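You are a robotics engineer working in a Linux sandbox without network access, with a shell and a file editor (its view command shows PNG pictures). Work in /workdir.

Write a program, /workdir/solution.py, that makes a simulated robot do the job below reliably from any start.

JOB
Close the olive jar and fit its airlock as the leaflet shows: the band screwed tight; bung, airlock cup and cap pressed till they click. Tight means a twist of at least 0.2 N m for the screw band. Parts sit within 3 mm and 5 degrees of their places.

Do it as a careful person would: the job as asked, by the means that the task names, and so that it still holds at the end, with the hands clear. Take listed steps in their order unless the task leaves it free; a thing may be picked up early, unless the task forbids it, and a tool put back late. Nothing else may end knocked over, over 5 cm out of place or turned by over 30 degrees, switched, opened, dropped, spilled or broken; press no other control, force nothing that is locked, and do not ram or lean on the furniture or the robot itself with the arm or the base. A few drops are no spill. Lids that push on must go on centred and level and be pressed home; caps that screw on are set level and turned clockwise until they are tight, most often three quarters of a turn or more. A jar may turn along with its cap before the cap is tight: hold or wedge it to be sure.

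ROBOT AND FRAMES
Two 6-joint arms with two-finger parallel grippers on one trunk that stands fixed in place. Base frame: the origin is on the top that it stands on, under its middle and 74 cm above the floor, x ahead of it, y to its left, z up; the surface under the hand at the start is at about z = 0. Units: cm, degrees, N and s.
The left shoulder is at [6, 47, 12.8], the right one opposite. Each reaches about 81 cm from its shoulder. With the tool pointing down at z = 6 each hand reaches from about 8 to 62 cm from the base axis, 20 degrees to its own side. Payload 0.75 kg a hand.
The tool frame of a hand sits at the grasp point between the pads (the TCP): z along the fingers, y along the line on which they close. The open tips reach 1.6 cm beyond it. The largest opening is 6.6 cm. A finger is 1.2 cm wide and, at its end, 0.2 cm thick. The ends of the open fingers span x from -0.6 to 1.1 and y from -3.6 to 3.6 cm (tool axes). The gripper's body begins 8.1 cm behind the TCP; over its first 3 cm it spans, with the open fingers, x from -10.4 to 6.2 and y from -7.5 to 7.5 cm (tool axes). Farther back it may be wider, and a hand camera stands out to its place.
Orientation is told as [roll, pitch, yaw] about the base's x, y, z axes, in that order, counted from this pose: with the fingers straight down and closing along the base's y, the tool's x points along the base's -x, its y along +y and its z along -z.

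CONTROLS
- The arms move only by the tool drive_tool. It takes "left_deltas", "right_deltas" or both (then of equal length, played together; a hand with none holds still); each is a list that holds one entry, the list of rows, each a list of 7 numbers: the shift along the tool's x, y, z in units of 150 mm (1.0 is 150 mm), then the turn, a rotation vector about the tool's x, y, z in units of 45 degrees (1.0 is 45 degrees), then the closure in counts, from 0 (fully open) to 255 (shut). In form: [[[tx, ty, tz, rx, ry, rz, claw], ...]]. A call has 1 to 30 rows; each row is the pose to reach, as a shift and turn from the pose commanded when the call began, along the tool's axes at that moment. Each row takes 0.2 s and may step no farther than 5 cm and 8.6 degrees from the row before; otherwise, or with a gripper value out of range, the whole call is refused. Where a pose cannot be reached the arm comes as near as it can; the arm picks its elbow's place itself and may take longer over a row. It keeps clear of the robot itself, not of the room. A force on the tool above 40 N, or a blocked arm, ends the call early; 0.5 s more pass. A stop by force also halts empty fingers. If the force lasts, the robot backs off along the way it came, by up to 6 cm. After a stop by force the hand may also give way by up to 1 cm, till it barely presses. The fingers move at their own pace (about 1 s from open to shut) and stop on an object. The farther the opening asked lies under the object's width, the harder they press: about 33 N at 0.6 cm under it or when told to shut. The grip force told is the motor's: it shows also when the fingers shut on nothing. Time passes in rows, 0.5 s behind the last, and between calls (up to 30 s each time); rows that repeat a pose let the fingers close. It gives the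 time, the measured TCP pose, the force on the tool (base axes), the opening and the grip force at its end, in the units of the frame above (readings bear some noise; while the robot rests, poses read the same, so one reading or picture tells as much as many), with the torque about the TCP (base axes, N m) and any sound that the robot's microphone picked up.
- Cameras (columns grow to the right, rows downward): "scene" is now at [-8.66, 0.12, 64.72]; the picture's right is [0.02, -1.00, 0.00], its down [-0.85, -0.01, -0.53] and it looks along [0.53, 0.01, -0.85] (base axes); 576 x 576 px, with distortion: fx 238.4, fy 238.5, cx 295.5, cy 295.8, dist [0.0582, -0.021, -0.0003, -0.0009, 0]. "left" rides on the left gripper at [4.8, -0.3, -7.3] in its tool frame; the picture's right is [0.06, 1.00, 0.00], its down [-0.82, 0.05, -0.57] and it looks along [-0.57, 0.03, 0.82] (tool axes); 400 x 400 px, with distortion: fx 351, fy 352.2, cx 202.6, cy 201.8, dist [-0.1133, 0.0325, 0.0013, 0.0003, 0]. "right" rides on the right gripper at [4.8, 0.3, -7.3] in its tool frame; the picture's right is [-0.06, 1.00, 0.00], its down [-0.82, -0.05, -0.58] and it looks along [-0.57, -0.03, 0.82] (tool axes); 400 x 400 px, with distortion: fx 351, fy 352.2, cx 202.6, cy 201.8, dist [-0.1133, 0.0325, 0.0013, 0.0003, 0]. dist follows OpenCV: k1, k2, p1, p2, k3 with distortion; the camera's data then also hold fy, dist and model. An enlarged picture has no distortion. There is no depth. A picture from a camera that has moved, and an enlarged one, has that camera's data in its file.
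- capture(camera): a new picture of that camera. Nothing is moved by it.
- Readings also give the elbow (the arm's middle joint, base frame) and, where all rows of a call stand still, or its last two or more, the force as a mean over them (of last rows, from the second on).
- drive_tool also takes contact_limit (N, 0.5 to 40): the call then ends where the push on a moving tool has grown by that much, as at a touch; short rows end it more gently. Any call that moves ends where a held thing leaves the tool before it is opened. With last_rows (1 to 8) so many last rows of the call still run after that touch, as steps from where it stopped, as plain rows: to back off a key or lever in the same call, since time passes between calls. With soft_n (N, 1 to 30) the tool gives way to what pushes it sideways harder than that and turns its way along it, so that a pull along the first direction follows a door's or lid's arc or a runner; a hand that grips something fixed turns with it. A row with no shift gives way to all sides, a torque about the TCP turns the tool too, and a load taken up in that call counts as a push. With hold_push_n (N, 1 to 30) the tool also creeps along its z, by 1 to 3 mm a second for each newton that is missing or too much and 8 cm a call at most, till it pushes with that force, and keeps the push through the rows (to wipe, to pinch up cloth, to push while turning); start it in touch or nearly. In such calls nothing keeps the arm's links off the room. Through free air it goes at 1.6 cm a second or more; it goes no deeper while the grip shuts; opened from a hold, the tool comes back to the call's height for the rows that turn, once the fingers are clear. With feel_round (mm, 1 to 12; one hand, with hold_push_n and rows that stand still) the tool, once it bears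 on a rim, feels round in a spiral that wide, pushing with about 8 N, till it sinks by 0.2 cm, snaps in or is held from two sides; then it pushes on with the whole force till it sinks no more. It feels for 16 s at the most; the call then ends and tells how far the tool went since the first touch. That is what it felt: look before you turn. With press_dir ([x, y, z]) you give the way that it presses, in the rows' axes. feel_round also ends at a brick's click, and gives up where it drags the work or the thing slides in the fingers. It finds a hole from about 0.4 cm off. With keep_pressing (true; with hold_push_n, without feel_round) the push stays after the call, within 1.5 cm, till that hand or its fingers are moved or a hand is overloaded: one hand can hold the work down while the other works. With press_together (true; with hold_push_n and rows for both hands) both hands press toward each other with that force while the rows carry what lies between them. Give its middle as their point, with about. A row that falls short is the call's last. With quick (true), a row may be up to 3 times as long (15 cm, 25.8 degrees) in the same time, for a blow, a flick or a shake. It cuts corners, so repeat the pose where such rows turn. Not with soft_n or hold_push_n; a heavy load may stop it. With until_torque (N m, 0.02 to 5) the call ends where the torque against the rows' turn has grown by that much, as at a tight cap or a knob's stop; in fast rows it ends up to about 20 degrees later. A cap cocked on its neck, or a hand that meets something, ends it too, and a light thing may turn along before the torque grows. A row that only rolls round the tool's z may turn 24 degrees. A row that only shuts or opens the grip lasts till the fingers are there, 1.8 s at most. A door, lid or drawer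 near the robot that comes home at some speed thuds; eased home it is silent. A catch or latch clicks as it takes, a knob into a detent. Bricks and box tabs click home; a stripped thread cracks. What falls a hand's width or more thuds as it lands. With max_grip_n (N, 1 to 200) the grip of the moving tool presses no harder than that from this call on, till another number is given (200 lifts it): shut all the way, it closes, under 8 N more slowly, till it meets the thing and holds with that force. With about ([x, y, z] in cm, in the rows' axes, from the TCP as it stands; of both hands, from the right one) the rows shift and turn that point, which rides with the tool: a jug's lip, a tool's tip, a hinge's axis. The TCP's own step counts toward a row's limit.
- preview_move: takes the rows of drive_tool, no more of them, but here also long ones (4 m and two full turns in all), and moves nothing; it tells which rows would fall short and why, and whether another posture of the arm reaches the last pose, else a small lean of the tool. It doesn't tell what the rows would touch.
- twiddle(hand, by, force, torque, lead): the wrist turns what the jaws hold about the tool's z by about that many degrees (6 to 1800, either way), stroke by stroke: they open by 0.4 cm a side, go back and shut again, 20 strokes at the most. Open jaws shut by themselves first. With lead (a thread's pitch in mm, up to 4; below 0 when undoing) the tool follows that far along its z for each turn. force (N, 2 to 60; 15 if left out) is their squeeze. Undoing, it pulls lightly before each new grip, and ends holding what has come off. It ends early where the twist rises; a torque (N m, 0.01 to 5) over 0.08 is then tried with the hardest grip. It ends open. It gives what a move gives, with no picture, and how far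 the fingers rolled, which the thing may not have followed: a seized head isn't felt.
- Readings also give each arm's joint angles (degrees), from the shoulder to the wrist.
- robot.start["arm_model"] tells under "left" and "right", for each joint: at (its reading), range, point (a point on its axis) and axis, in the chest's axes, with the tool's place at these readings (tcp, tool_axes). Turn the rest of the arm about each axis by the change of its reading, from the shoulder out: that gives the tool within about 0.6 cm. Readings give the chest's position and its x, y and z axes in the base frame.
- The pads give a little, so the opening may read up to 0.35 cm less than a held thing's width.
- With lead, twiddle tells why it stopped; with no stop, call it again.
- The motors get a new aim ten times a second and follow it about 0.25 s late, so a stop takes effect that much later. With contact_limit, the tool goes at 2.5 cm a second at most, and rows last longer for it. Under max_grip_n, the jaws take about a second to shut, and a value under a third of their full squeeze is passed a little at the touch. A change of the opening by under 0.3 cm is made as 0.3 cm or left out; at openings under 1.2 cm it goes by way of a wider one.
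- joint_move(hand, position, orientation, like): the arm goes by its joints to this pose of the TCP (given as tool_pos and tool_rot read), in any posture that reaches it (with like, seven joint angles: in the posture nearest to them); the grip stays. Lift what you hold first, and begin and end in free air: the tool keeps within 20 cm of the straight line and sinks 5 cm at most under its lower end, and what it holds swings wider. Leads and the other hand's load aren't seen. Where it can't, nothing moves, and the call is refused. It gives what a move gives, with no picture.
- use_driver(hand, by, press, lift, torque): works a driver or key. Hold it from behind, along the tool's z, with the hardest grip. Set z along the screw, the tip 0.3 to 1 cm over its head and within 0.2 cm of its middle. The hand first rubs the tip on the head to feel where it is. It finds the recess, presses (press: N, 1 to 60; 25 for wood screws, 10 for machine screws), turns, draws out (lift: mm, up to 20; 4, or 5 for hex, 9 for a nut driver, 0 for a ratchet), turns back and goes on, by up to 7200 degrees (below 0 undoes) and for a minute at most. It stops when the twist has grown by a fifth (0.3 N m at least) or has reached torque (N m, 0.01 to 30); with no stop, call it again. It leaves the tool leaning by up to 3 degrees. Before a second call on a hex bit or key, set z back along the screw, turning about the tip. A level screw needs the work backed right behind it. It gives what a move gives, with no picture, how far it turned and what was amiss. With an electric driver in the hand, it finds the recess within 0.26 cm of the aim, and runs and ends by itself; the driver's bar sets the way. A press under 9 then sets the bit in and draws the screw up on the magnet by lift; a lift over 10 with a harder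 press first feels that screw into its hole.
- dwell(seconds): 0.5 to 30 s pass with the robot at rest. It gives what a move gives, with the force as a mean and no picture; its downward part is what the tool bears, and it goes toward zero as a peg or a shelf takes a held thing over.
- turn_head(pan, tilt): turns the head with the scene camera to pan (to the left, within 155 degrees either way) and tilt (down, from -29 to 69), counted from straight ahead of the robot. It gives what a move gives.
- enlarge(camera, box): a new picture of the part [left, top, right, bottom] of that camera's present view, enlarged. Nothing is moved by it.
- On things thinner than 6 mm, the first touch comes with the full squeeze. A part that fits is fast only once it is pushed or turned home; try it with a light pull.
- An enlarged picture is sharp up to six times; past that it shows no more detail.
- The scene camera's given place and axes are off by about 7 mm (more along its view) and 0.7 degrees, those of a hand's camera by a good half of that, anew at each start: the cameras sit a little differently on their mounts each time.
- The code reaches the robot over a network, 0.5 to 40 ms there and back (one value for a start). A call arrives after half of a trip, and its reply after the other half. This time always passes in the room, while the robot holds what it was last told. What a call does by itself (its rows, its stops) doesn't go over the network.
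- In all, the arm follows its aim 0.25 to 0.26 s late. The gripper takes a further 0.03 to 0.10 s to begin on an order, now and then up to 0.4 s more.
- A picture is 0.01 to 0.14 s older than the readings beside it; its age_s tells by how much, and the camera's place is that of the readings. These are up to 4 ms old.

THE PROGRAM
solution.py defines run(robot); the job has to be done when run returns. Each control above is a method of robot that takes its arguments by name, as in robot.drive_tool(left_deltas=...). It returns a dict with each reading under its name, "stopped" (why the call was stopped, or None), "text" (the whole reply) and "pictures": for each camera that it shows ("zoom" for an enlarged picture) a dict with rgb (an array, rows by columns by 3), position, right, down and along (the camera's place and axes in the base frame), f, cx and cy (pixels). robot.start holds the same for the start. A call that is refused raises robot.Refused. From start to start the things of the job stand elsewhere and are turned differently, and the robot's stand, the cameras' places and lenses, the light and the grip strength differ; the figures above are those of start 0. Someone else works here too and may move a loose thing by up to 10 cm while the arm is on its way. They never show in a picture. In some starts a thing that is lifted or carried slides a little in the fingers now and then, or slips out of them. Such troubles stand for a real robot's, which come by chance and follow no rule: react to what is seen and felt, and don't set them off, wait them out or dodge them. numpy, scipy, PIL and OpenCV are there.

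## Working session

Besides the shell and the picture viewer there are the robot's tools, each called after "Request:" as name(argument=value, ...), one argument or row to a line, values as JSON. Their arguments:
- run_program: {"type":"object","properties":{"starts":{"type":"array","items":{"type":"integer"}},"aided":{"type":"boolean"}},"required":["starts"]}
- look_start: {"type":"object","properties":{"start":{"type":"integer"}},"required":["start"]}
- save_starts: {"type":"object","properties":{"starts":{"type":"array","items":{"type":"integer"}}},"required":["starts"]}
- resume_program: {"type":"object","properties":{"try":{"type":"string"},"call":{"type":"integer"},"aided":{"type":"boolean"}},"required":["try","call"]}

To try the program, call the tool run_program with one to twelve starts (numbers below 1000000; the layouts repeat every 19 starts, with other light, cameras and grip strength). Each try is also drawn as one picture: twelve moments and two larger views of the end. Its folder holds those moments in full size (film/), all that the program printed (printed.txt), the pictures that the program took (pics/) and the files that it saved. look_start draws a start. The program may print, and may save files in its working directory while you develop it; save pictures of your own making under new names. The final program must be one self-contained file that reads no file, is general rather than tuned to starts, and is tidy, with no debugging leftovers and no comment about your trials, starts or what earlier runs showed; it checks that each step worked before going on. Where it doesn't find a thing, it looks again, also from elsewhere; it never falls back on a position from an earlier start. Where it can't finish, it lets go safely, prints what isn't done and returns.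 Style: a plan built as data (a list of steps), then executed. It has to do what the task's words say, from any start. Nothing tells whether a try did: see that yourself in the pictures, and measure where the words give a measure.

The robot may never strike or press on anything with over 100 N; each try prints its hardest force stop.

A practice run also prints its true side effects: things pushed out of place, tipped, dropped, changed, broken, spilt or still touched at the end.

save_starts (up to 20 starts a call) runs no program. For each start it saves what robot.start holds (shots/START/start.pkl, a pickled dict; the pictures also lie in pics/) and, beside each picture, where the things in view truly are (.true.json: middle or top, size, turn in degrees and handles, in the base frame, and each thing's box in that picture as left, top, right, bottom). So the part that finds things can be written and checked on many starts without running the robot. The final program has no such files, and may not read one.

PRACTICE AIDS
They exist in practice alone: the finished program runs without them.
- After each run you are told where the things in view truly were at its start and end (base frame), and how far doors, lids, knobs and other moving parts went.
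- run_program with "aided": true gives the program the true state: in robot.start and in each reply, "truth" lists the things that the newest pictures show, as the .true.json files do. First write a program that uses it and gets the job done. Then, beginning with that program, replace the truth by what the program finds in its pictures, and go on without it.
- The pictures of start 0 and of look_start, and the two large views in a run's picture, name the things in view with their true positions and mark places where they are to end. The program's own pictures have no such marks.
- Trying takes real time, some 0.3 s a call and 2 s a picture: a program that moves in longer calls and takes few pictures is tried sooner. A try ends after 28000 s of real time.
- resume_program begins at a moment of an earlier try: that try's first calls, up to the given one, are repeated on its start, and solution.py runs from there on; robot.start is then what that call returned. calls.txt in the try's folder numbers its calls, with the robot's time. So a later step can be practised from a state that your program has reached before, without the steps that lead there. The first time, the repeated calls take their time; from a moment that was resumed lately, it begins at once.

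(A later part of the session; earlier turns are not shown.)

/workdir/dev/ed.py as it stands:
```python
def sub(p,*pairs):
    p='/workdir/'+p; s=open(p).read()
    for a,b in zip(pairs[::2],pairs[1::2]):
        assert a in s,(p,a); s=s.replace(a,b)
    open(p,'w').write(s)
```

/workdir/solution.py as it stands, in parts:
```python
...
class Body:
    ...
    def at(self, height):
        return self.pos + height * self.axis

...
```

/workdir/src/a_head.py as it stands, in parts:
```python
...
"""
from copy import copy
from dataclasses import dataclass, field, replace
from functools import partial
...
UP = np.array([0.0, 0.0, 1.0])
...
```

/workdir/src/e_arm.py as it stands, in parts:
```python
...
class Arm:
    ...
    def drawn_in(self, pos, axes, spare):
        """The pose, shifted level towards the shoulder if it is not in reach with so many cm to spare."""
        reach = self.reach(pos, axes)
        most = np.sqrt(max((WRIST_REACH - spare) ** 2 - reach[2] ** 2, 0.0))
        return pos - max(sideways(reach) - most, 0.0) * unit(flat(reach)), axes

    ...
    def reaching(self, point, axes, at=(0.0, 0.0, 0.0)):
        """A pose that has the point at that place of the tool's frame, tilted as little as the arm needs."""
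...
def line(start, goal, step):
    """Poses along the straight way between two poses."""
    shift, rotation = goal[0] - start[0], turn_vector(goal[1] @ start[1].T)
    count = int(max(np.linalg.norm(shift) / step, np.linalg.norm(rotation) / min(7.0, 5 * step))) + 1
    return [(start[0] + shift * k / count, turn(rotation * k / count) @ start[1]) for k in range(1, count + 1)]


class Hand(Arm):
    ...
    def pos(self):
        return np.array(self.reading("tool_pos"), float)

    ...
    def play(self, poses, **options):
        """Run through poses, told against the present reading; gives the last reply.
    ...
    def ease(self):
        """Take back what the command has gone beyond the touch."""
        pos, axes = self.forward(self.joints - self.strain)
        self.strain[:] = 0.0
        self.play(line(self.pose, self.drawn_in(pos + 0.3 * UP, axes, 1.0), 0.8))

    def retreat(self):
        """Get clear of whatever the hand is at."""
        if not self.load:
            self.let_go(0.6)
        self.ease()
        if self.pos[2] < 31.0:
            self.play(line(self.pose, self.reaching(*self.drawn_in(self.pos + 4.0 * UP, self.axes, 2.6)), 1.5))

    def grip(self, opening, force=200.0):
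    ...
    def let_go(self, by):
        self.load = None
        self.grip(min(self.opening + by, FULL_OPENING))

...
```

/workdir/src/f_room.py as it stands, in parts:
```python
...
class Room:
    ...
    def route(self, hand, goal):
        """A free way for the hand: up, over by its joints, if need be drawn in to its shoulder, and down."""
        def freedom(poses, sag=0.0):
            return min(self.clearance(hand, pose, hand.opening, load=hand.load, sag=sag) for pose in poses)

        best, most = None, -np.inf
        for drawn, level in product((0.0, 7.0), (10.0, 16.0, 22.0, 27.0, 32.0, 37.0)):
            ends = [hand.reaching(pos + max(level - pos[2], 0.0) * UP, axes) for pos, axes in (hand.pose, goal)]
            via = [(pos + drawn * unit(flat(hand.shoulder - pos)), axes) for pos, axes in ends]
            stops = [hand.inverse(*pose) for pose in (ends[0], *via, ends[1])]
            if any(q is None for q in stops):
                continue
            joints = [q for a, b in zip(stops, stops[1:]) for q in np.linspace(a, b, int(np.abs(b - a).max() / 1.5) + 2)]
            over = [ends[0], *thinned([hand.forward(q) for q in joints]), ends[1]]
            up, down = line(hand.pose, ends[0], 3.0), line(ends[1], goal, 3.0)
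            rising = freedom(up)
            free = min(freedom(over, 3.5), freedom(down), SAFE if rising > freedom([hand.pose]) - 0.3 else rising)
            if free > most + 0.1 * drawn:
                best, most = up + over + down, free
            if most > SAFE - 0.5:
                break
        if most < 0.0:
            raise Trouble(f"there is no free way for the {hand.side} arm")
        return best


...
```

```bash
cd /workdir && sed -n 330,600p src/h_job.py
```

```text
        if shape.radius > 0.75 * shape.height and 20.0 < spot.slant < 115.0:
            back = -heading(bearing(spot.axis))
            sink = shape.foot_height(spot.slant) + part.pinch * (spot.axis[2] - 1.0) - 0.3
            way = [(pos + 0.7 * UP, axes), (pos + 2.5 * back - 0.7 * UP, axes),
                   (pos + 4.0 * back - sink * UP, turn(swing(axes[:, 2], -UP) / 2) @ axes)]
        for pose in way:
            for _ in range(2):
                if not hand.play(line(hand.pose, pose, 0.3), contact_limit=8.0)["stopped"] or hand.pos[2] < pos[2] + 0.7:
                    break
        self.room.things[part.name] = resting(hand.held, spot.slant)
        hand.let_go(2.2)
        hand.shift(6.0 * UP)

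    def fetch(self, part):
        """Take the part with a grasp that can seat it, by way of other places if need be; gives hand and axes."""
        for _ in range(7):
            body = self.find(part.name)
            ways = [] if body.upset else self.ways_to_seat(part)
            ways = ((hand, self.grasp(hand, part, body, pitch), axes) for hand, pitch, axes in ways)
            hand, axes, seat_axes = next((way for way in ways if way[1] is not None), (None, None, None))
            if hand:
                if self.take(hand, part, axes):
                    return hand, seat_axes
                continue
            hold = part.suiting(body)
            hand, axes, spot, spot_axes = self.way_to_relay(hold, body)
            if lay := self.take(hand, hold, axes):
                table = lay.loose * (lay.pos[2] - resting(lay, lay.slant).pos[2])
                self.set_down(hand, hold, spot.moved(table * UP), spot_axes)
                if body.upset:
                    self.survey()
        raise Trouble(f"no grasp can seat the {part.name}")

    def approach(self, hand, part, axes):
        """Bring the held part near the jar, to where the camera sees the jar's top past it."""
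        self.jar.pos = self.sightings.get(hand, self.jar.pos)
        x, y, z = part.past
        for at in ((x, y, z), (x, -y, z + 1.0), (x + 1.0, y / 2 + 2.0, z - 2.0), (x + 1.0, -y / 2 - 2.0, z - 2.0)):
            pose = hand.reaching(self.jar.at(self.room.stack_top), axes, at)
            if self.room.clearance(hand, pose, hand.opening, load=hand.load) > SAFE:
                self.travel(hand, pose)
                seen = self.sight(hand, self.stack(*part.sits_on), 3.0, 1.5)[0]
                if seen.support > 0.55:
                    self.jar.pos = hand.level(seen).pos
                    return
        raise Trouble(f"the place of the {part.name} is not to be seen")

    def align(self, hand, part, axes, bias):
        """Bring the held part into line just above its entry, less a bias; gives how far it is above its seat."""
        stack = self.stack(*part.sits_on)
        hand.settle(*backed(self.carrying(hand, stack, axes, part.entry + part.look[0]), part.look[1]), 0.2)
        stack, view = self.sight(hand, stack, 1.0, 1.5)
        mate = refine(view, replace(confirmed(stack), parts=stack.parts[-1:]), 0.05,
                      [hand.held, replace(stack, parts=stack.parts[:-1])][:len(stack.parts)], (0.3, 0.3, 0.01))
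        offset = np.clip(flat(mate.pos - stack.pos), -0.15, 0.15) - bias
        stack = hand.level(stack)
        for within in np.linspace(0.07, 0.16, 7):
            hand.settle(*self.carrying(hand, stack.moved(offset), axes, part.entry + HOVER), 0.05)
            stack = self.note_jar(hand, confirmed(self.sight(hand, stack, 0.4, 0.1)[0], 0.4))
            miss = hand.held.pos - stack.at(part.seat) - offset
            if sideways(miss) < within:
                break
        if sideways(miss) > 0.5:
            raise Trouble(f"the {part.name} does not come into line with its place")
        return miss[2]

    def insert(self, part):
        """Fetch a part, lower it into its place and let go of it; where it catches on a rim it is lifted again."""
        hand, axes = self.fetch(part)
        self.clicks[part.name] = self.link.clicks
        self.room.stack_top = stack_height(ORDER[:ORDER.index(part.name)])
        self.approach(hand, part, axes)
        grasp, bias, dither = hand.load, np.zeros(3), np.zeros(3)
        for _ in range(6):
            self.descents += 1
            hand.bear_down(self.align(hand, part, axes, bias + dither) - part.short, part.push)
            _, miss, slant = self.gauge(hand, part)
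            hand.ease()
            if miss[2] > part.proud and part.feel:
                hand.feel(part.feel)
                _, miss, slant = self.gauge(hand, part)
            if miss[2] < part.proud and sideways(miss) < part.play and slant < part.askew + 5.0:
                hand.let_go(part.release)
                self.room.stack_top = max(self.room.stack_top, part.top)
                hand.shift((self.jar.at(self.room.stack_top)[2] + 1.5 - hand.fingers().middle[2]) * UP, 0.8)
                return
            if miss[2] < part.proud:
                bias += 0.7 * flat(miss)
            else:
                dither = 0.09 * heading(137.5 * self.descents)
            hand.shift((part.entry + 1.5 - part.seat - miss[2]) * UP, 0.8)
            if angle(grasp.axis, hand.load.axis) > 20.0 or (hand.load.pos - grasp.pos) @ grasp.axis > 0.7:
                break
        raise Trouble(f"the {part.name} does not go into its place")

    def press(self, hand, body, spot, opening, force, drag=None):
        """Press with the finger tips on a spot, told in the body's frame, and drag it if told how."""
        axes = hand.axes

        def pose_over(target, clear=1.5):
            return target.pos + target.frame() @ spot + clear * UP - FINGER_TIP * axes[:, 2], axes

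        hand.grip(opening)
        body = self.hover(hand, body, pose_over, 0.15)
        hand.bear_down(hand.pos[2] - pose_over(body, -0.2)[0][2], force)
        if drag:
            drag()
        hand.ease()
        hand.shift(2.0 * UP, 0.8)
        hand.stroke(*pose_over(body, 2.5))

    # -- the steps of the plan

    def put(self, part):
        """Set a part in its place, unless it is there."""
        if part.name not in self.clicks or part.name in self.room.things or not self.in_place(part):
            self.turned = 0.0
            self.insert(part)
            if not self.in_place(part):
                raise Trouble(f"the {part.name} does not lie in its place")

    def flatten(self, part):
        """Press a part down, then again where it stands high; where it rides on the rim it is dragged off it."""
        hand, top = self.come_over(part), SHAPES[part.name].height * UP
        self.press(hand, self.seat(part), top, part.tips, 12.0)
        for force in (8.0, 10.0, 12.0, 14.0, None):
            body, _, slant = self.gauge(hand, part)
            if confirmed(body) and slant < (1.5 if force else 3.0):
                return
            if force:
                low = unit(flat(body.axis))
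                drag = partial(hand.shift, 0.05 * force * low, 0.1) if slant > 4.5 else None
                self.press(hand, body, top - part.aside * low, 0.0, force, drag)
                hand.grip(part.tips)
        self.room.things[part.name] = body
        self.insert(part)
        raise Trouble(f"the {part.name} had to be set in anew")

    def centre(self, part):
        """Drag a part that hangs off the axis towards it; little of it shows, so the hand aims by what it hangs in."""
        hand, stack = self.come_over(part), self.stack(*part.sits_on)
        for limit in np.linspace(0.7 * PLACE_LIMIT, PLACE_LIMIT, 8):
            stack, view = self.sight(hand, stack, 0.6, 1.5)
            seat = Body(((part.name, 0.0),), confirmed(stack).at(part.seat), stack.axis)
            miss = flat(confirmed(fit(view, seat, 0.6, 0.05, 0.05, [stack])).pos - seat.pos)
            if sideways(miss) < limit:
                return
            stack = self.note_jar(hand, stack)
            low_corner = 0.5 * np.tanh(-20.0 * hand.axes[2, 0]) * hand.axes[:, 0]
            self.press(hand, stack, part.top * UP + miss / 2 - low_corner, 0.0, 1.0, partial(hand.nudge, -miss))
        raise Trouble(f"the {part.name} hangs off the axis")

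    def click(self, part):
        """Press a part, harder each time, until its click is heard."""
        forces, top = [8.0, 12.0, 16.0, 19.0, 22.0, 25.0], SHAPES[part.name].height * UP
        while self.link.clicks == self.clicks[part.name]:
            if not forces:
                raise Trouble(f"the {part.name} does not click")
            self.press(self.come_over(part), self.seat(part), top, part.tips, forces.pop(0))

    def screw(self, part):
        """Turn the band clockwise, stroke by stroke, pressing the jar on the table so that it stays put.

        It is tight when it has gone down its thread and a fresh stroke meets the torque at once."""
        hand, axes = self.way_to_screw(part)
        self.jar.pos = self.sightings.get(hand, self.jar.pos)
        body = self.seat(part).moved(part.short * UP)
        hand.claw = 0.0
        self.travel(hand, hand.reaching(body.middle, axes, IN_VIEW))
        body = hand.level(confirmed(self.sight(hand, body, 2.5, 3.0)[0]))
        for _ in range(10):
            hand.play(line(hand.pose, part.pose(body, axes, 3.0), 3.0))
            body = self.hover(hand, body, lambda band: part.pose(band, axes, 2.2), 0.15)
            hand.bear_down(hand.pos[2] - part.pose(body, axes)[0][2])
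            hand.grip(0.0)
            hand.bear_down(0.0, SCREW_PUSH)
            went, stopped = hand.twist(body.at(part.pinch), STROKE, SCREW_TORQUE)
            self.turned += went
            hand.ease()
            hand.grip(FULL_OPENING)
            hand.shift(3.0 * UP, 0.8)
            if stopped and went < 20.0 and self.turned > THREAD:
                return
        raise Trouble(f"the {part.name} does not get tight")

    # -- running the plan

    def withdraw(self):
        """Get the hands clear and empty."""
        for hand in self.hands:
            if not hand.parked and self.room.things:
                hand.retreat()
            if hand.load:
                pitch = round(np.degrees(np.arctan2(-hand.load.axis[0], -hand.load.axis[2])))
                self.set_down(hand, self.hold, *self.way_down(self.hold, hand.held, [(hand, pitch)])[2:])

    def start_afresh(self, plan, step):
        """Chart the table anew; gives the step that puts the part now due, or an earlier one that has come off."""
        self.withdraw()
        self.survey()
        for hand in self.hands:
            if not hand.calibrated:
                hand.calibrate()
        due = ORDER.index(plan[step][1])
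        while due and ORDER[due - 1] in self.room.things and not self.in_place(PARTS[ORDER[due - 1]]):
            due -= 1
        return plan.index(("put", ORDER[due]))

    def execute(self, plan):
        """Work through the steps, starting afresh after each trouble; gives those that are not done."""
        step = 0
        for _ in range(TROUBLES):
            try:
                step = self.start_afresh(plan, step)
                for action, name in plan[step:]:
                    getattr(self, action)(PARTS[name])
                    step += 1
                break
            except Trouble as trouble:
                print(f"{' '.join(plan[step])}: {trouble}")
        for _ in range(4):
            try:
                self.withdraw()
                for hand in self.hands:
                    self.park(hand)
                break
            except Trouble as trouble:
                print(f"withdrawing: {trouble}")
        return plan[step:]


def run(robot):
    left = Job(robot).execute(PLAN)
    print("not done: " + ", ".join(" ".join(step) for step in left) if left else "done")
```

```bash
cd /workdir/dev && ls && cat mk.sh dbg.py env.py sh.py t25.py x_tumble.py x_looks.py; cat full.py
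```

```text
dbg.py
dbgroute.py
e1.py
e10.py
e2.py
e3.py
e4.py
e5.py
e6.py
e7.py
e8.py
e9.py
ed.py
env.py
feas.py
full.py
lib0.py
mk.sh
mont.py
prof.py
sh.py
sim.py
sq.py
t1.py
t10.py
t11.py
t12.py
t13.py
t14.py
t15.py
t16.py
t17.py
t18.py
t19.py
t2.py
t20.py
t21.py
t22.py
t23.py
t24.py
t25.py
t3.py
t4.py
t5.py
t6.py
t7.py
t8.py
t9.py
x_bung.py
x_flip.py
x_float.py
x_jm.py
x_looks.py
x_three.py
x_tumble.py
#!/bin/bash
cd /workdir; cat src/[a-y]_*.py dev/dbg.py "${@/#/dev/}" > solution.py; python3 -m py_compile solution.py

import pickle, sys, time, traceback
np.set_printoptions(precision=2, suppress=True, linewidth=160)
LOG=open('log.txt','w'); SAVED=[]; CTX={'tag':'','link':None,'n':0}
def pr(*a): print(f"[{CTX['n']} {CTX['link'].state['t'] if CTX['link'] else 0:.0f}]",*a,file=LOG,flush=True)
KEY={'olive jar':'jar','stoneware weight':'weight','rubber seal':'seal','lid with a hole':'lid','airlock float':'float','screw band':'band','rubber bung':'bung','airlock cup':'cup','airlock cap':'cap','airlock holder':'holder','leaflet':'leaflet'}
def plain(v): return dict(vars(v)) if hasattr(v,'pos') else [plain(x) for x in v] if isinstance(v,(list,tuple)) and v and hasattr(v[0],'pos') else v
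def keep(tag,view,**kw): SAVED.append(dict(tag=tag,n=CTX['n'],view=dict(vars(view)),**{k:plain(v) for k,v in kw.items()}))
def dump(): pickle.dump(SAVED,open('saved.pkl','wb'))
def show(h,tag=''):
    s=h.link.state
    pr(tag,'p',h.pos,'F',h.reading('contact_force'),s.get(h.side+'_mean force'),'M',h.reading('moment'),'w',h.opening,h.reading('grasp_force'))
_fit=fit
def fit(view,model,reach,depth,lean,others=()):
    out=_fit(view,model,reach,depth,lean,others); name='+'.join(n for n,_ in model.parts) if hasattr(model,'parts') else 'fingers'
    keep(name,view,guess=model,body=out,others=list(others),args=(reach,depth,lean))
    pr(f'  fit#{len(SAVED)-1}',name,'moved',out.middle-model.middle,'turn',swing(model.axis,out.axis) if hasattr(model,'parts') else '','at',out.pos,f'sup {out.support:.2f}', f'fill {fill(view,out,others):.2f}' if hasattr(model,'parts') else '', f'rel {others[0].pos-out.at(others[0].pos[2]-out.pos[2])}' if others else '')
    return out
_call=Link.call
def call(self,name,**a):
    CTX['link']=self; CTX['n']+=1
    r=_call(self,name,**a)
    if r.get('stopped'): pr('STOP',r['stopped'])
    if name not in('capture','enlarge'):
        lines=[l for l in r['text'].split('\n') if not l.startswith(('left_','right_','t:','chest','head','stopped in')) and l.strip() and 'joints allow' not in l]
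        if lines: pr('TEXT',' | '.join(lines)[:400])
    if 'truth' in r and name in('capture','enlarge'):
        T={KEY[t['name']]:t for t in r['truth']}; CTX.setdefault('T',{}).update(T); J=CTX['T'].get('jar')
        if J:
            near=[f"{k} {np.array(t['centre'])-flat(J['centre'])} tilt {t['tilt']}"+(f" yaw {t['yaw']}" if k=='band' else '') for k,t in T.items() if t['centre'][2]>10 and k!='leaflet']
            if 'jar' in T and T['jar']['centre']+[T['jar']['yaw'],T['jar']['tilt']]!=CTX.get('J'): CTX['J']=T['jar']['centre']+[T['jar']['yaw'],T['jar']['tilt']]; near.append(f"JAR {CTX['J']}")
            near=[x for x in near if x not in CTX.get('near',[])]; CTX['near']=CTX.get('near',[])[-12:]+near
            if near: pr('   TRUE','; '.join(near))
    return r
Link.call=call
def traced(cls,*names):
    for n in names:
        def wrap_(f,n=n):
            def g(self,*a,**k):
                pr(n,*[x.side if isinstance(x,Hand) else x.name if isinstance(x,Part) else x for x in a if isinstance(x,(str,int,float,Hand,Part))])
                return f(self,*a,**k)
            return g
        if hasattr(cls,n): setattr(cls,n,wrap_(getattr(cls,n)))
traced(Job,'take','align','way_to_relay','put','screw','press','in_place','start_afresh','centre','flatten','click','set_down','approach','come_over')
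_gauge=Job.gauge
def gauge(self,h,n):
    x,m,b=_gauge(self,h,n); pr('GAUGE',n.name,'held' if h.load else 'free',m,f'slant {b:.1f} sup {x.support:.2f} w {h.opening}'); return x,m,b
Job.gauge=gauge
_bear=Hand.bear_down
def bear(self,depth,force=0.0):
    p=self.pos; r=_bear(self,depth,force); pr(f'bear {depth:.2f} {force} went',self.pos-p,'F',self.reading('contact_force')); return r
Hand.bear_down=bear
_feel=Hand.feel
def feel(self,w):
    p=self.pos; _feel(self,w); pr(f'FEEL {w} went',self.pos-p)
Hand.feel=feel
_play=Hand.play
def play(self,poses,**o):
    r=_play(self,poses,**o)
    if 'until_torque' in o: show(self,f'STROKE q6 {self.joints[5]}')
    return r
Hand.play=play
_survey=Job.survey
def survey(self):
    _survey(self); pr('SURVEY',' '.join(f"{n}{b.middle[:2]}s{b.slant:.0f}:{b.support:.2f}" for n,b in self.room.things.items()),'fix',len(self.room.fixtures))
Job.survey=survey
_init=Trouble.__init__
def tinit(self,*a): Exception.__init__(self,*a); pr('TROUBLE',*a)
Trouble.__init__=tinit
_parts=Chart.parts; _jars=Chart.jars
def quiet(f):
    def g(self,*a):
        global fit
        loud=fit; fit=_fit
        if f is _parts: keep('chart',self.view)
        try: return f(self,*a)
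        finally: fit=loud
    return g
Chart.parts=quiet(_parts); Chart.jars=quiet(_jars)

def from_truth(job,things):
    T={KEY[t['name']]:t for t in things}; cols=[]
    for n,t in T.items():
        c=np.array(t['centre'],float)
        if n=='leaflet':
            for a in np.arange(-21,21.1,3):
                for b in np.arange(-9,9.1,3): cols.append((*(c+a*heading(t['yaw'])+b*heading(t['yaw']+90))[:2],2,26.5*(1-abs(b)/9.65)))
        elif n=='holder': cols+=[(c[0],c[1]+d,3.4,2.2) for d in(-1.5,1.5)]
        elif n=='cup' and t['tilt']>45: ax=heading(t['yaw']+CUPSIGN); job.room.things[n]=Body(((n,0.),),c-3.5*ax,ax)
        else: job.room.things[n]=Body(((n,0.),),flat(c))
    job.room.fixtures=np.array(cols)
CUPSIGN=-90
def resumed(robot):
    if 'arm_model' not in robot.start:
        robot.start['arm_model']={'left':{'point':[0,[6,47,0]]},'right':{'point':[0,[6,-47,0]]}}
    if len(robot.start.get('pictures',()))<3:
        robot.start['pictures']={s:robot.capture(camera=s)['pictures'][s] for s in('left','right','scene')}
    return robot
def midjob(robot,upto):
    job=Job(robot); names=list(PARTS); job.placed=names[:names.index(upto)]; job.clicks={n:-1 for n in job.placed}
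    job.room.stack_top=max([16.5]+[PARTS[n].seat+SHAPES[n].height for n in job.placed])
    T={KEY[t['name']]:t for t in robot.capture(camera='scene')['truth']}
    for h in job.hands:
        if not h.parked: h.grip(6.6); h.shift(4*UP)
    job.room.things={'jar':Body((('jar',0.),),flat(T['jar']['centre']))}
    job.survey()
    for h in job.hands: h.grip(6.6); h.calibrate()
    return job
def experiment(f):
    def run(robot):
        try: f(resumed(robot))
        except Exception: pr(traceback.format_exc()); print(traceback.format_exc()[-400:])
        finally: dump()
    return run
_nudge=Hand.nudge
def nudge(self,s):
    p=self.pos; n=CTX['n']; _nudge(self,s); pr('NUDGE',s,'went',self.pos-p,'calls',CTX['n']-n)
Hand.nudge=nudge
import glob,pickle,json,sys,time
for f in sorted(glob.glob('/workdir/src/[a-y]_*.py')): exec(compile(open(f).read(),f,'exec'),globals())
from mont import mont
np.set_printoptions(precision=2, suppress=True, linewidth=160)
def rpy2R(r): return Rotation.from_euler('xyz',r,degrees=True).as_matrix()@np.diag([-1.,1,-1])
def draw(view,models,im=None,k=1,others=()):
    im=view.rgb.copy() if im is None else im
    if k!=1: im=cv2.resize(im,None,fx=k,fy=k,interpolation=cv2.INTER_CUBIC)
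    for m in models:
        e=m.edges(view,[o for o in others if o is not m])
        for p,s in zip(view.project(e.points),np.abs(e.side).max(0) if len(e.points) else []):
            cv2.circle(im,tuple(np.int32(((p+.5)*k-.5)*16)),12,(0,255,255) if s else (255,0,255),-1,cv2.LINE_AA,4)
    return im
def crop(view,body,im,k=1,m=1.25):
    px=view.project(body.hull()); c=((px.min(0)+px.max(0))/2+.5)*k; s=int((px.max(0)-px.min(0)).max()*m*k)
    return cv2.getRectSubPix(im,(s,s),tuple(float(x) for x in c))
KEY={'olive jar':'jar','stoneware weight':'weight','rubber seal':'seal','lid with a hole':'lid','airlock float':'float','screw band':'band','rubber bung':'bung','airlock cup':'cup','airlock cap':'cap','airlock holder':'holder','leaflet':'leaflet'}
def truth(s): return {KEY[t['name']]:t for t in json.load(open(f'/workdir/shots/{s%19}/pics/000_scene.true.json'))['things']}
def last(n=-1): return sorted(glob.glob('/workdir/runs/*'))[n]
def load(d=None):
    out=pickle.load(open((d or last())+'/saved.pkl','rb'))
    for s in out:
        v=View.__new__(View); v.__dict__.update(s['view']); s['view']=v
        for k,b in s.items():
            if isinstance(b,dict) and 'parts' in b: s[k]=Body(**b)
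            elif k=='others': s[k]=[Body(**o) for o in b]
            elif isinstance(b,dict) and 'opening' in b: s[k]=Fingers(**b)
    return out
def wrap(d): return (np.asarray(d)+180.)%360.-180.
"""sh.py [s=400] [-r] RUN_START:n,n,n ... : show fits"""
from env import *
a=sys.argv[1:]; raw='-r' in a; guess='-g' in a; a=[x for x in a if x[0]!='-']; size=400
if a[0].startswith('s='): size=int(a.pop(0)[2:])
ims=[];lab=[]
for x in a:
    d,ns=x.split(':'); r,st=d.split('_'); S=load(f'/workdir/runs/{int(r):03d}_start{st}')
    for i in map(int,ns.split(',')):
        s=S[i]; v=s['view']; ms=([s['guess' if guess else 'body']] if 'body' in s else [])+s.get('others',[])
        k=2 if size>450 else 1
        ims.append(v.rgb if raw else draw(v,ms,k=k,others=s.get('others',[]))); lab.append(f"{d}:{i} {s['tag']} {ms[0].support if ms else 0:.2f}")
mont(ims,min(len(ims),1600//size),size,labels=lab)
from env import *
ims=[];lab=[];D=[]
for d in sorted(glob.glob('/workdir/runs/038_*')):
    for i,s in enumerate(load(d)):
        if s['tag']=='look':
            D.append((d[-2:],s)); ims.append(s['view'].rgb); lab.append(f"{d.split('start')[1]}:{i} {s['name']} {s['truth']['tilt']} t{s['tilt']}")
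print(len(ims)); mont(ims,8,200,labels=lab)
def tell(job,name,tag):
    T={KEY[t['name']]:t for t in job.link.robot.capture(camera='scene').get('truth',[])}; CTX['n']+=1
    t=T.get(name); pr('STATE',tag,name,t and (t['centre'],t['tilt'])); return t
def tumble(job,part,tilt=72):
    body=job.find(part.name)
    ways=((h,p,job.grasp(h,part,body,p)) for p in (50,45,40,35,30,20) for h in job.nearest(body.pos))
    hand,pitch,axes=next(w for w in ways if w[2] is not None)
    if not job.take(hand,part,axes): return tumble(job,part,tilt)
    def ways():
        for t in (tilt,tilt-8,tilt-16):
            for spot in job.free_spots(body,0):
                for roll in (160,-160):
                    for z in (10,12.5):
                        yield spot.pos+z*UP,tool_axes(bearing(spot.pos-hand.shoulder),t)@turn((0,0,roll))
    for pose in ways():
        if hand.inverse(*pose,3.) is not None and job.room.clearance(hand,pose,load=hand.load)>SAFE:
            try: job.room.route(hand,pose)
            except Trouble: continue
            job.travel(hand,pose); break
    pr('TUMBLE',part.name,hand.held.slant,hand.held.middle)
    hand.let_go(6.); hand.retreat()
def three(robot):
    T={KEY[t['name']]:t for t in robot.start['truth']}
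    k=int(round(abs(T['jar']['centre'][0]*10)+abs(T['jar']['centre'][1]*10)))
    names=[n for n in ORDER if n!='cup']
    return [PARTS[names[(k+2*j)%7]] for j in range(3)]
@experiment
def run(robot):
    job=Job(robot); job.survey()
    for h in job.hands: h.calibrate()
    for part in three(robot):
        try: tumble(job,part)
        except (Trouble,StopIteration): pass
        job.withdraw()
    job.survey()
    for part in three(robot):
        t=tell(job,part.name,'lies'); b=job.room.things.get(part.name); pr('THOUGHT',b and (b.middle,b.slant))
        if not t: continue
        c=np.array(t['centre'],float); hand=job.nearest(c)[0]
        for tilt in (-30,0,20,45):
            pose=hand.reaching(c,tool_axes(bearing(c-hand.shoulder),tilt),IN_VIEW+UP*.5)
            try:
                if job.room.clearance(hand,pose)<SAFE: continue
                job.travel(hand,pose); v=hand.view(spread(spread(c[None],2.5),2.)); keep('look',v,name=part.name,truth=CTX['T'][part.name],tilt=tilt)
            except Trouble: job.withdraw()
    job.withdraw(); job.survey()
_run=run
def run(robot):
    try: _run(robot)
    except Exception: pr(traceback.format_exc()); print(traceback.format_exc()[-300:])
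    finally: dump()
```

```bash
cd /workdir/runs && ls | tail -30; grep -n -E "TROUBLE|STOP|TEXT|TUMBLE|SURVEY" 038_start18/log.txt | cut -c1-330 | head -40; tail -5 038_start18/printed.txt
```

```text
035_start15
035_start18
035_start2
035_start3
035_start4
035_start5
035_start7
035_start8
035_start9
036_start3
037_start1
037_start15
037_start18
037_start2
037_start3
037_start4
037_start6
037_start9
038_start1
038_start10
038_start11
038_start15
038_start16
038_start17
038_start18
038_start2
038_start3
038_start4
038_start6
038_start9
2:[6 7] SURVEY jar[23.19  9.61]s0:0.88 bung[ 14.21 -21.24]s0:0.98 cap[ 42.13 -14.73]s0:0.97 float[ 48.89 -13.67]s0:0.96 band[32.68 36.7 ]s0:0.96 lid[20.14 45.2 ]s0:0.95 seal[24.31 25.53]s0:0.95 cup[34.92 20.17]s90:0.91 weight[34.9   4.34]s0:0.90 fix 142
10:[21 70] TUMBLE lid 112.04833759240857 [ 30.77 -21.61  13.19]
11:[22 71] TEXT heard: thud
28:[43 119] TUMBLE bung 116.57609422118489 [ 15.76 -12.48  10.7 ]
29:[44 120] TEXT heard: thud
30:[47 123] TEXT right hand out of reach, approached as far as the arm can: row 2 (row 2: the arm can't take that pose from this posture; short by 0.9 cm and 6.0 degrees)
31:[47 123] TROUBLE the right arm does not reach its goal
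32:[50 126] TEXT right hand out of reach, approached as far as the arm can: row 1 (row 1: the arm can't take that pose from this posture; short by 1.2 cm and 4.0 degrees)
33:[50 126] TROUBLE the right arm does not reach its goal
    ~~~~~~~~~~~~~~~^^
  File "solution.py", line 705, in fall_short
    raise Trouble(f"the {self.side} arm does not reach its goal")
<run_path>.Trouble: the right arm does not reach its goal
```

```bash
cd /workdir/runs && for s in 3 6; do echo == $s; grep -n -E "TROUBLE|STOP|TEXT|TUMBLE" 037_start$s/log.txt | cut -c1-330 | head -16; done; tail -12 038_start18/calls.txt | cut -c1-200
```

```text
== 3
8:[13 53] TROUBLE the weight is not where it was expected
19:[41 118] STOP stopped in row 8 (left hand): the force on the tool changed by as much as was asked; the commanded pose now lies on the row's line, as far along as the tool got
27:[64 177] TEXT left hand out of reach, approached as far as the arm can: row 2 (row 2: joint 5 at its end (1 is at the shoulder); short by 0.6 cm and 0.0 degrees)
28:[64 177] TROUBLE the left arm does not reach its goal
29:[67 179] TEXT left hand out of reach, approached as far as the arm can: row 1 (row 1: joint 5 at its end (1 is at the shoulder); short by 1.5 cm and 0.0 degrees)
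30:[67 179] TROUBLE the left arm does not reach its goal
31:[70 182] TEXT left hand out of reach, approached as far as the arm can: row 1 (row 1: joint 5 at its end (1 is at the shoulder); short by 1.4 cm and 0.0 degrees)
32:[70 182] TROUBLE the left arm does not reach its goal
33:[73 184] TEXT left hand out of reach, approached as far as the arm can: row 1 (row 1: joint 5 at its end (1 is at the shoulder); short by 1.4 cm and 0.0 degrees)
34:[73 184] TROUBLE the left arm does not reach its goal
35:[76 187] TEXT left hand out of reach, approached as far as the arm can: row 1 (row 1: joint 5 at its end (1 is at the shoulder); short by 1.4 cm and 0.0 degrees)
36:[76 187] TROUBLE the left arm does not reach its goal
38:[79 189] TEXT left hand out of reach, approached as far as the arm can: row 1 (row 1: joint 5 at its end (1 is at the shoulder); short by 1.4 cm and 0.0 degrees)
39:[79 189] TROUBLE the left arm does not reach its goal
== 6
19:[43 123] STOP stopped in row 8 (left hand): the force on the tool changed by as much as was asked; the commanded pose now lies on the row's line, as far along as the tool got
36:[86 238] STOP stopped in row 8 (left hand): the force on the tool changed by as much as was asked; the commanded pose now lies on the row's line, as far along as the tool got
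44:[106 292] TEXT right hand out of reach, approached as far as the arm can: row 5 (row 5: joint 5 at its end (1 is at the shoulder); short by 1.4 cm and 0.0 degrees)
45:[106 292] TROUBLE the right arm does not reach its goal
46:[109 294] TEXT right hand out of reach, approached as far as the arm can: row 1 (row 1: joint 5 at its end (1 is at the shoulder); short by 1.4 cm and 0.0 degrees)
47:[109 294] TROUBLE the right arm does not reach its goal
39 102.6 s drive_tool
40 103.9 s drive_tool
41 104.0 s enlarge
42 117.4 s drive_tool
43 118.9 s drive_tool
44 120.5 s drive_tool
45 121.4 s drive_tool
46 122.1 s drive_tool
47 123.4 s drive_tool
48 124.3 s drive_tool
49 125.1 s drive_tool
50 125.8 s drive_tool
```

```bash
cd /workdir/dev && cat > p1.py <<'EOF'
from ed import sub
sub('src/a_head.py', 'from copy import copy\n', 'from contextlib import suppress\nfrom copy import copy\n')
sub('src/e_arm.py', '''        """Get clear of whatever the hand is at."""
        if not self.load:
            self.let_go(0.6)
        self.ease()
        if self.pos[2] < 31.0:
            self.play(line(self.pose, self.reaching(*self.drawn_in(self.pos + 4.0 * UP, self.axes, 2.6)), 1.5))
''', '''        """Get clear of whatever the hand is at, as well as the arm can."""
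        with suppress(Trouble):
            if not self.load:
                self.let_go(0.6)
        with suppress(Trouble):
            self.ease()
        with suppress(Trouble):
            rise = np.clip(35.0 - self.pos[2], 0.0, 4.0) * UP
            self.play(line(self.pose, self.reaching(*self.drawn_in(self.pos + rise, self.axes, 2.6)), 1.5))
''')
sub('src/f_room.py', 'SAFE if rising > freedom', 'SAFE if rising >= freedom')
EOF
cat ed.py; PYTHONPATH=. python3 p1.py && ./mk.sh full.py && wc -l ../solution.py
```

```text
def sub(p,*pairs):
    p='/workdir/'+p; s=open(p).read()
    for a,b in zip(pairs[::2],pairs[1::2]):
        assert a in s,(p,a); s=s.replace(a,b)
    open(p,'w').write(s)
1879 ../solution.py
```

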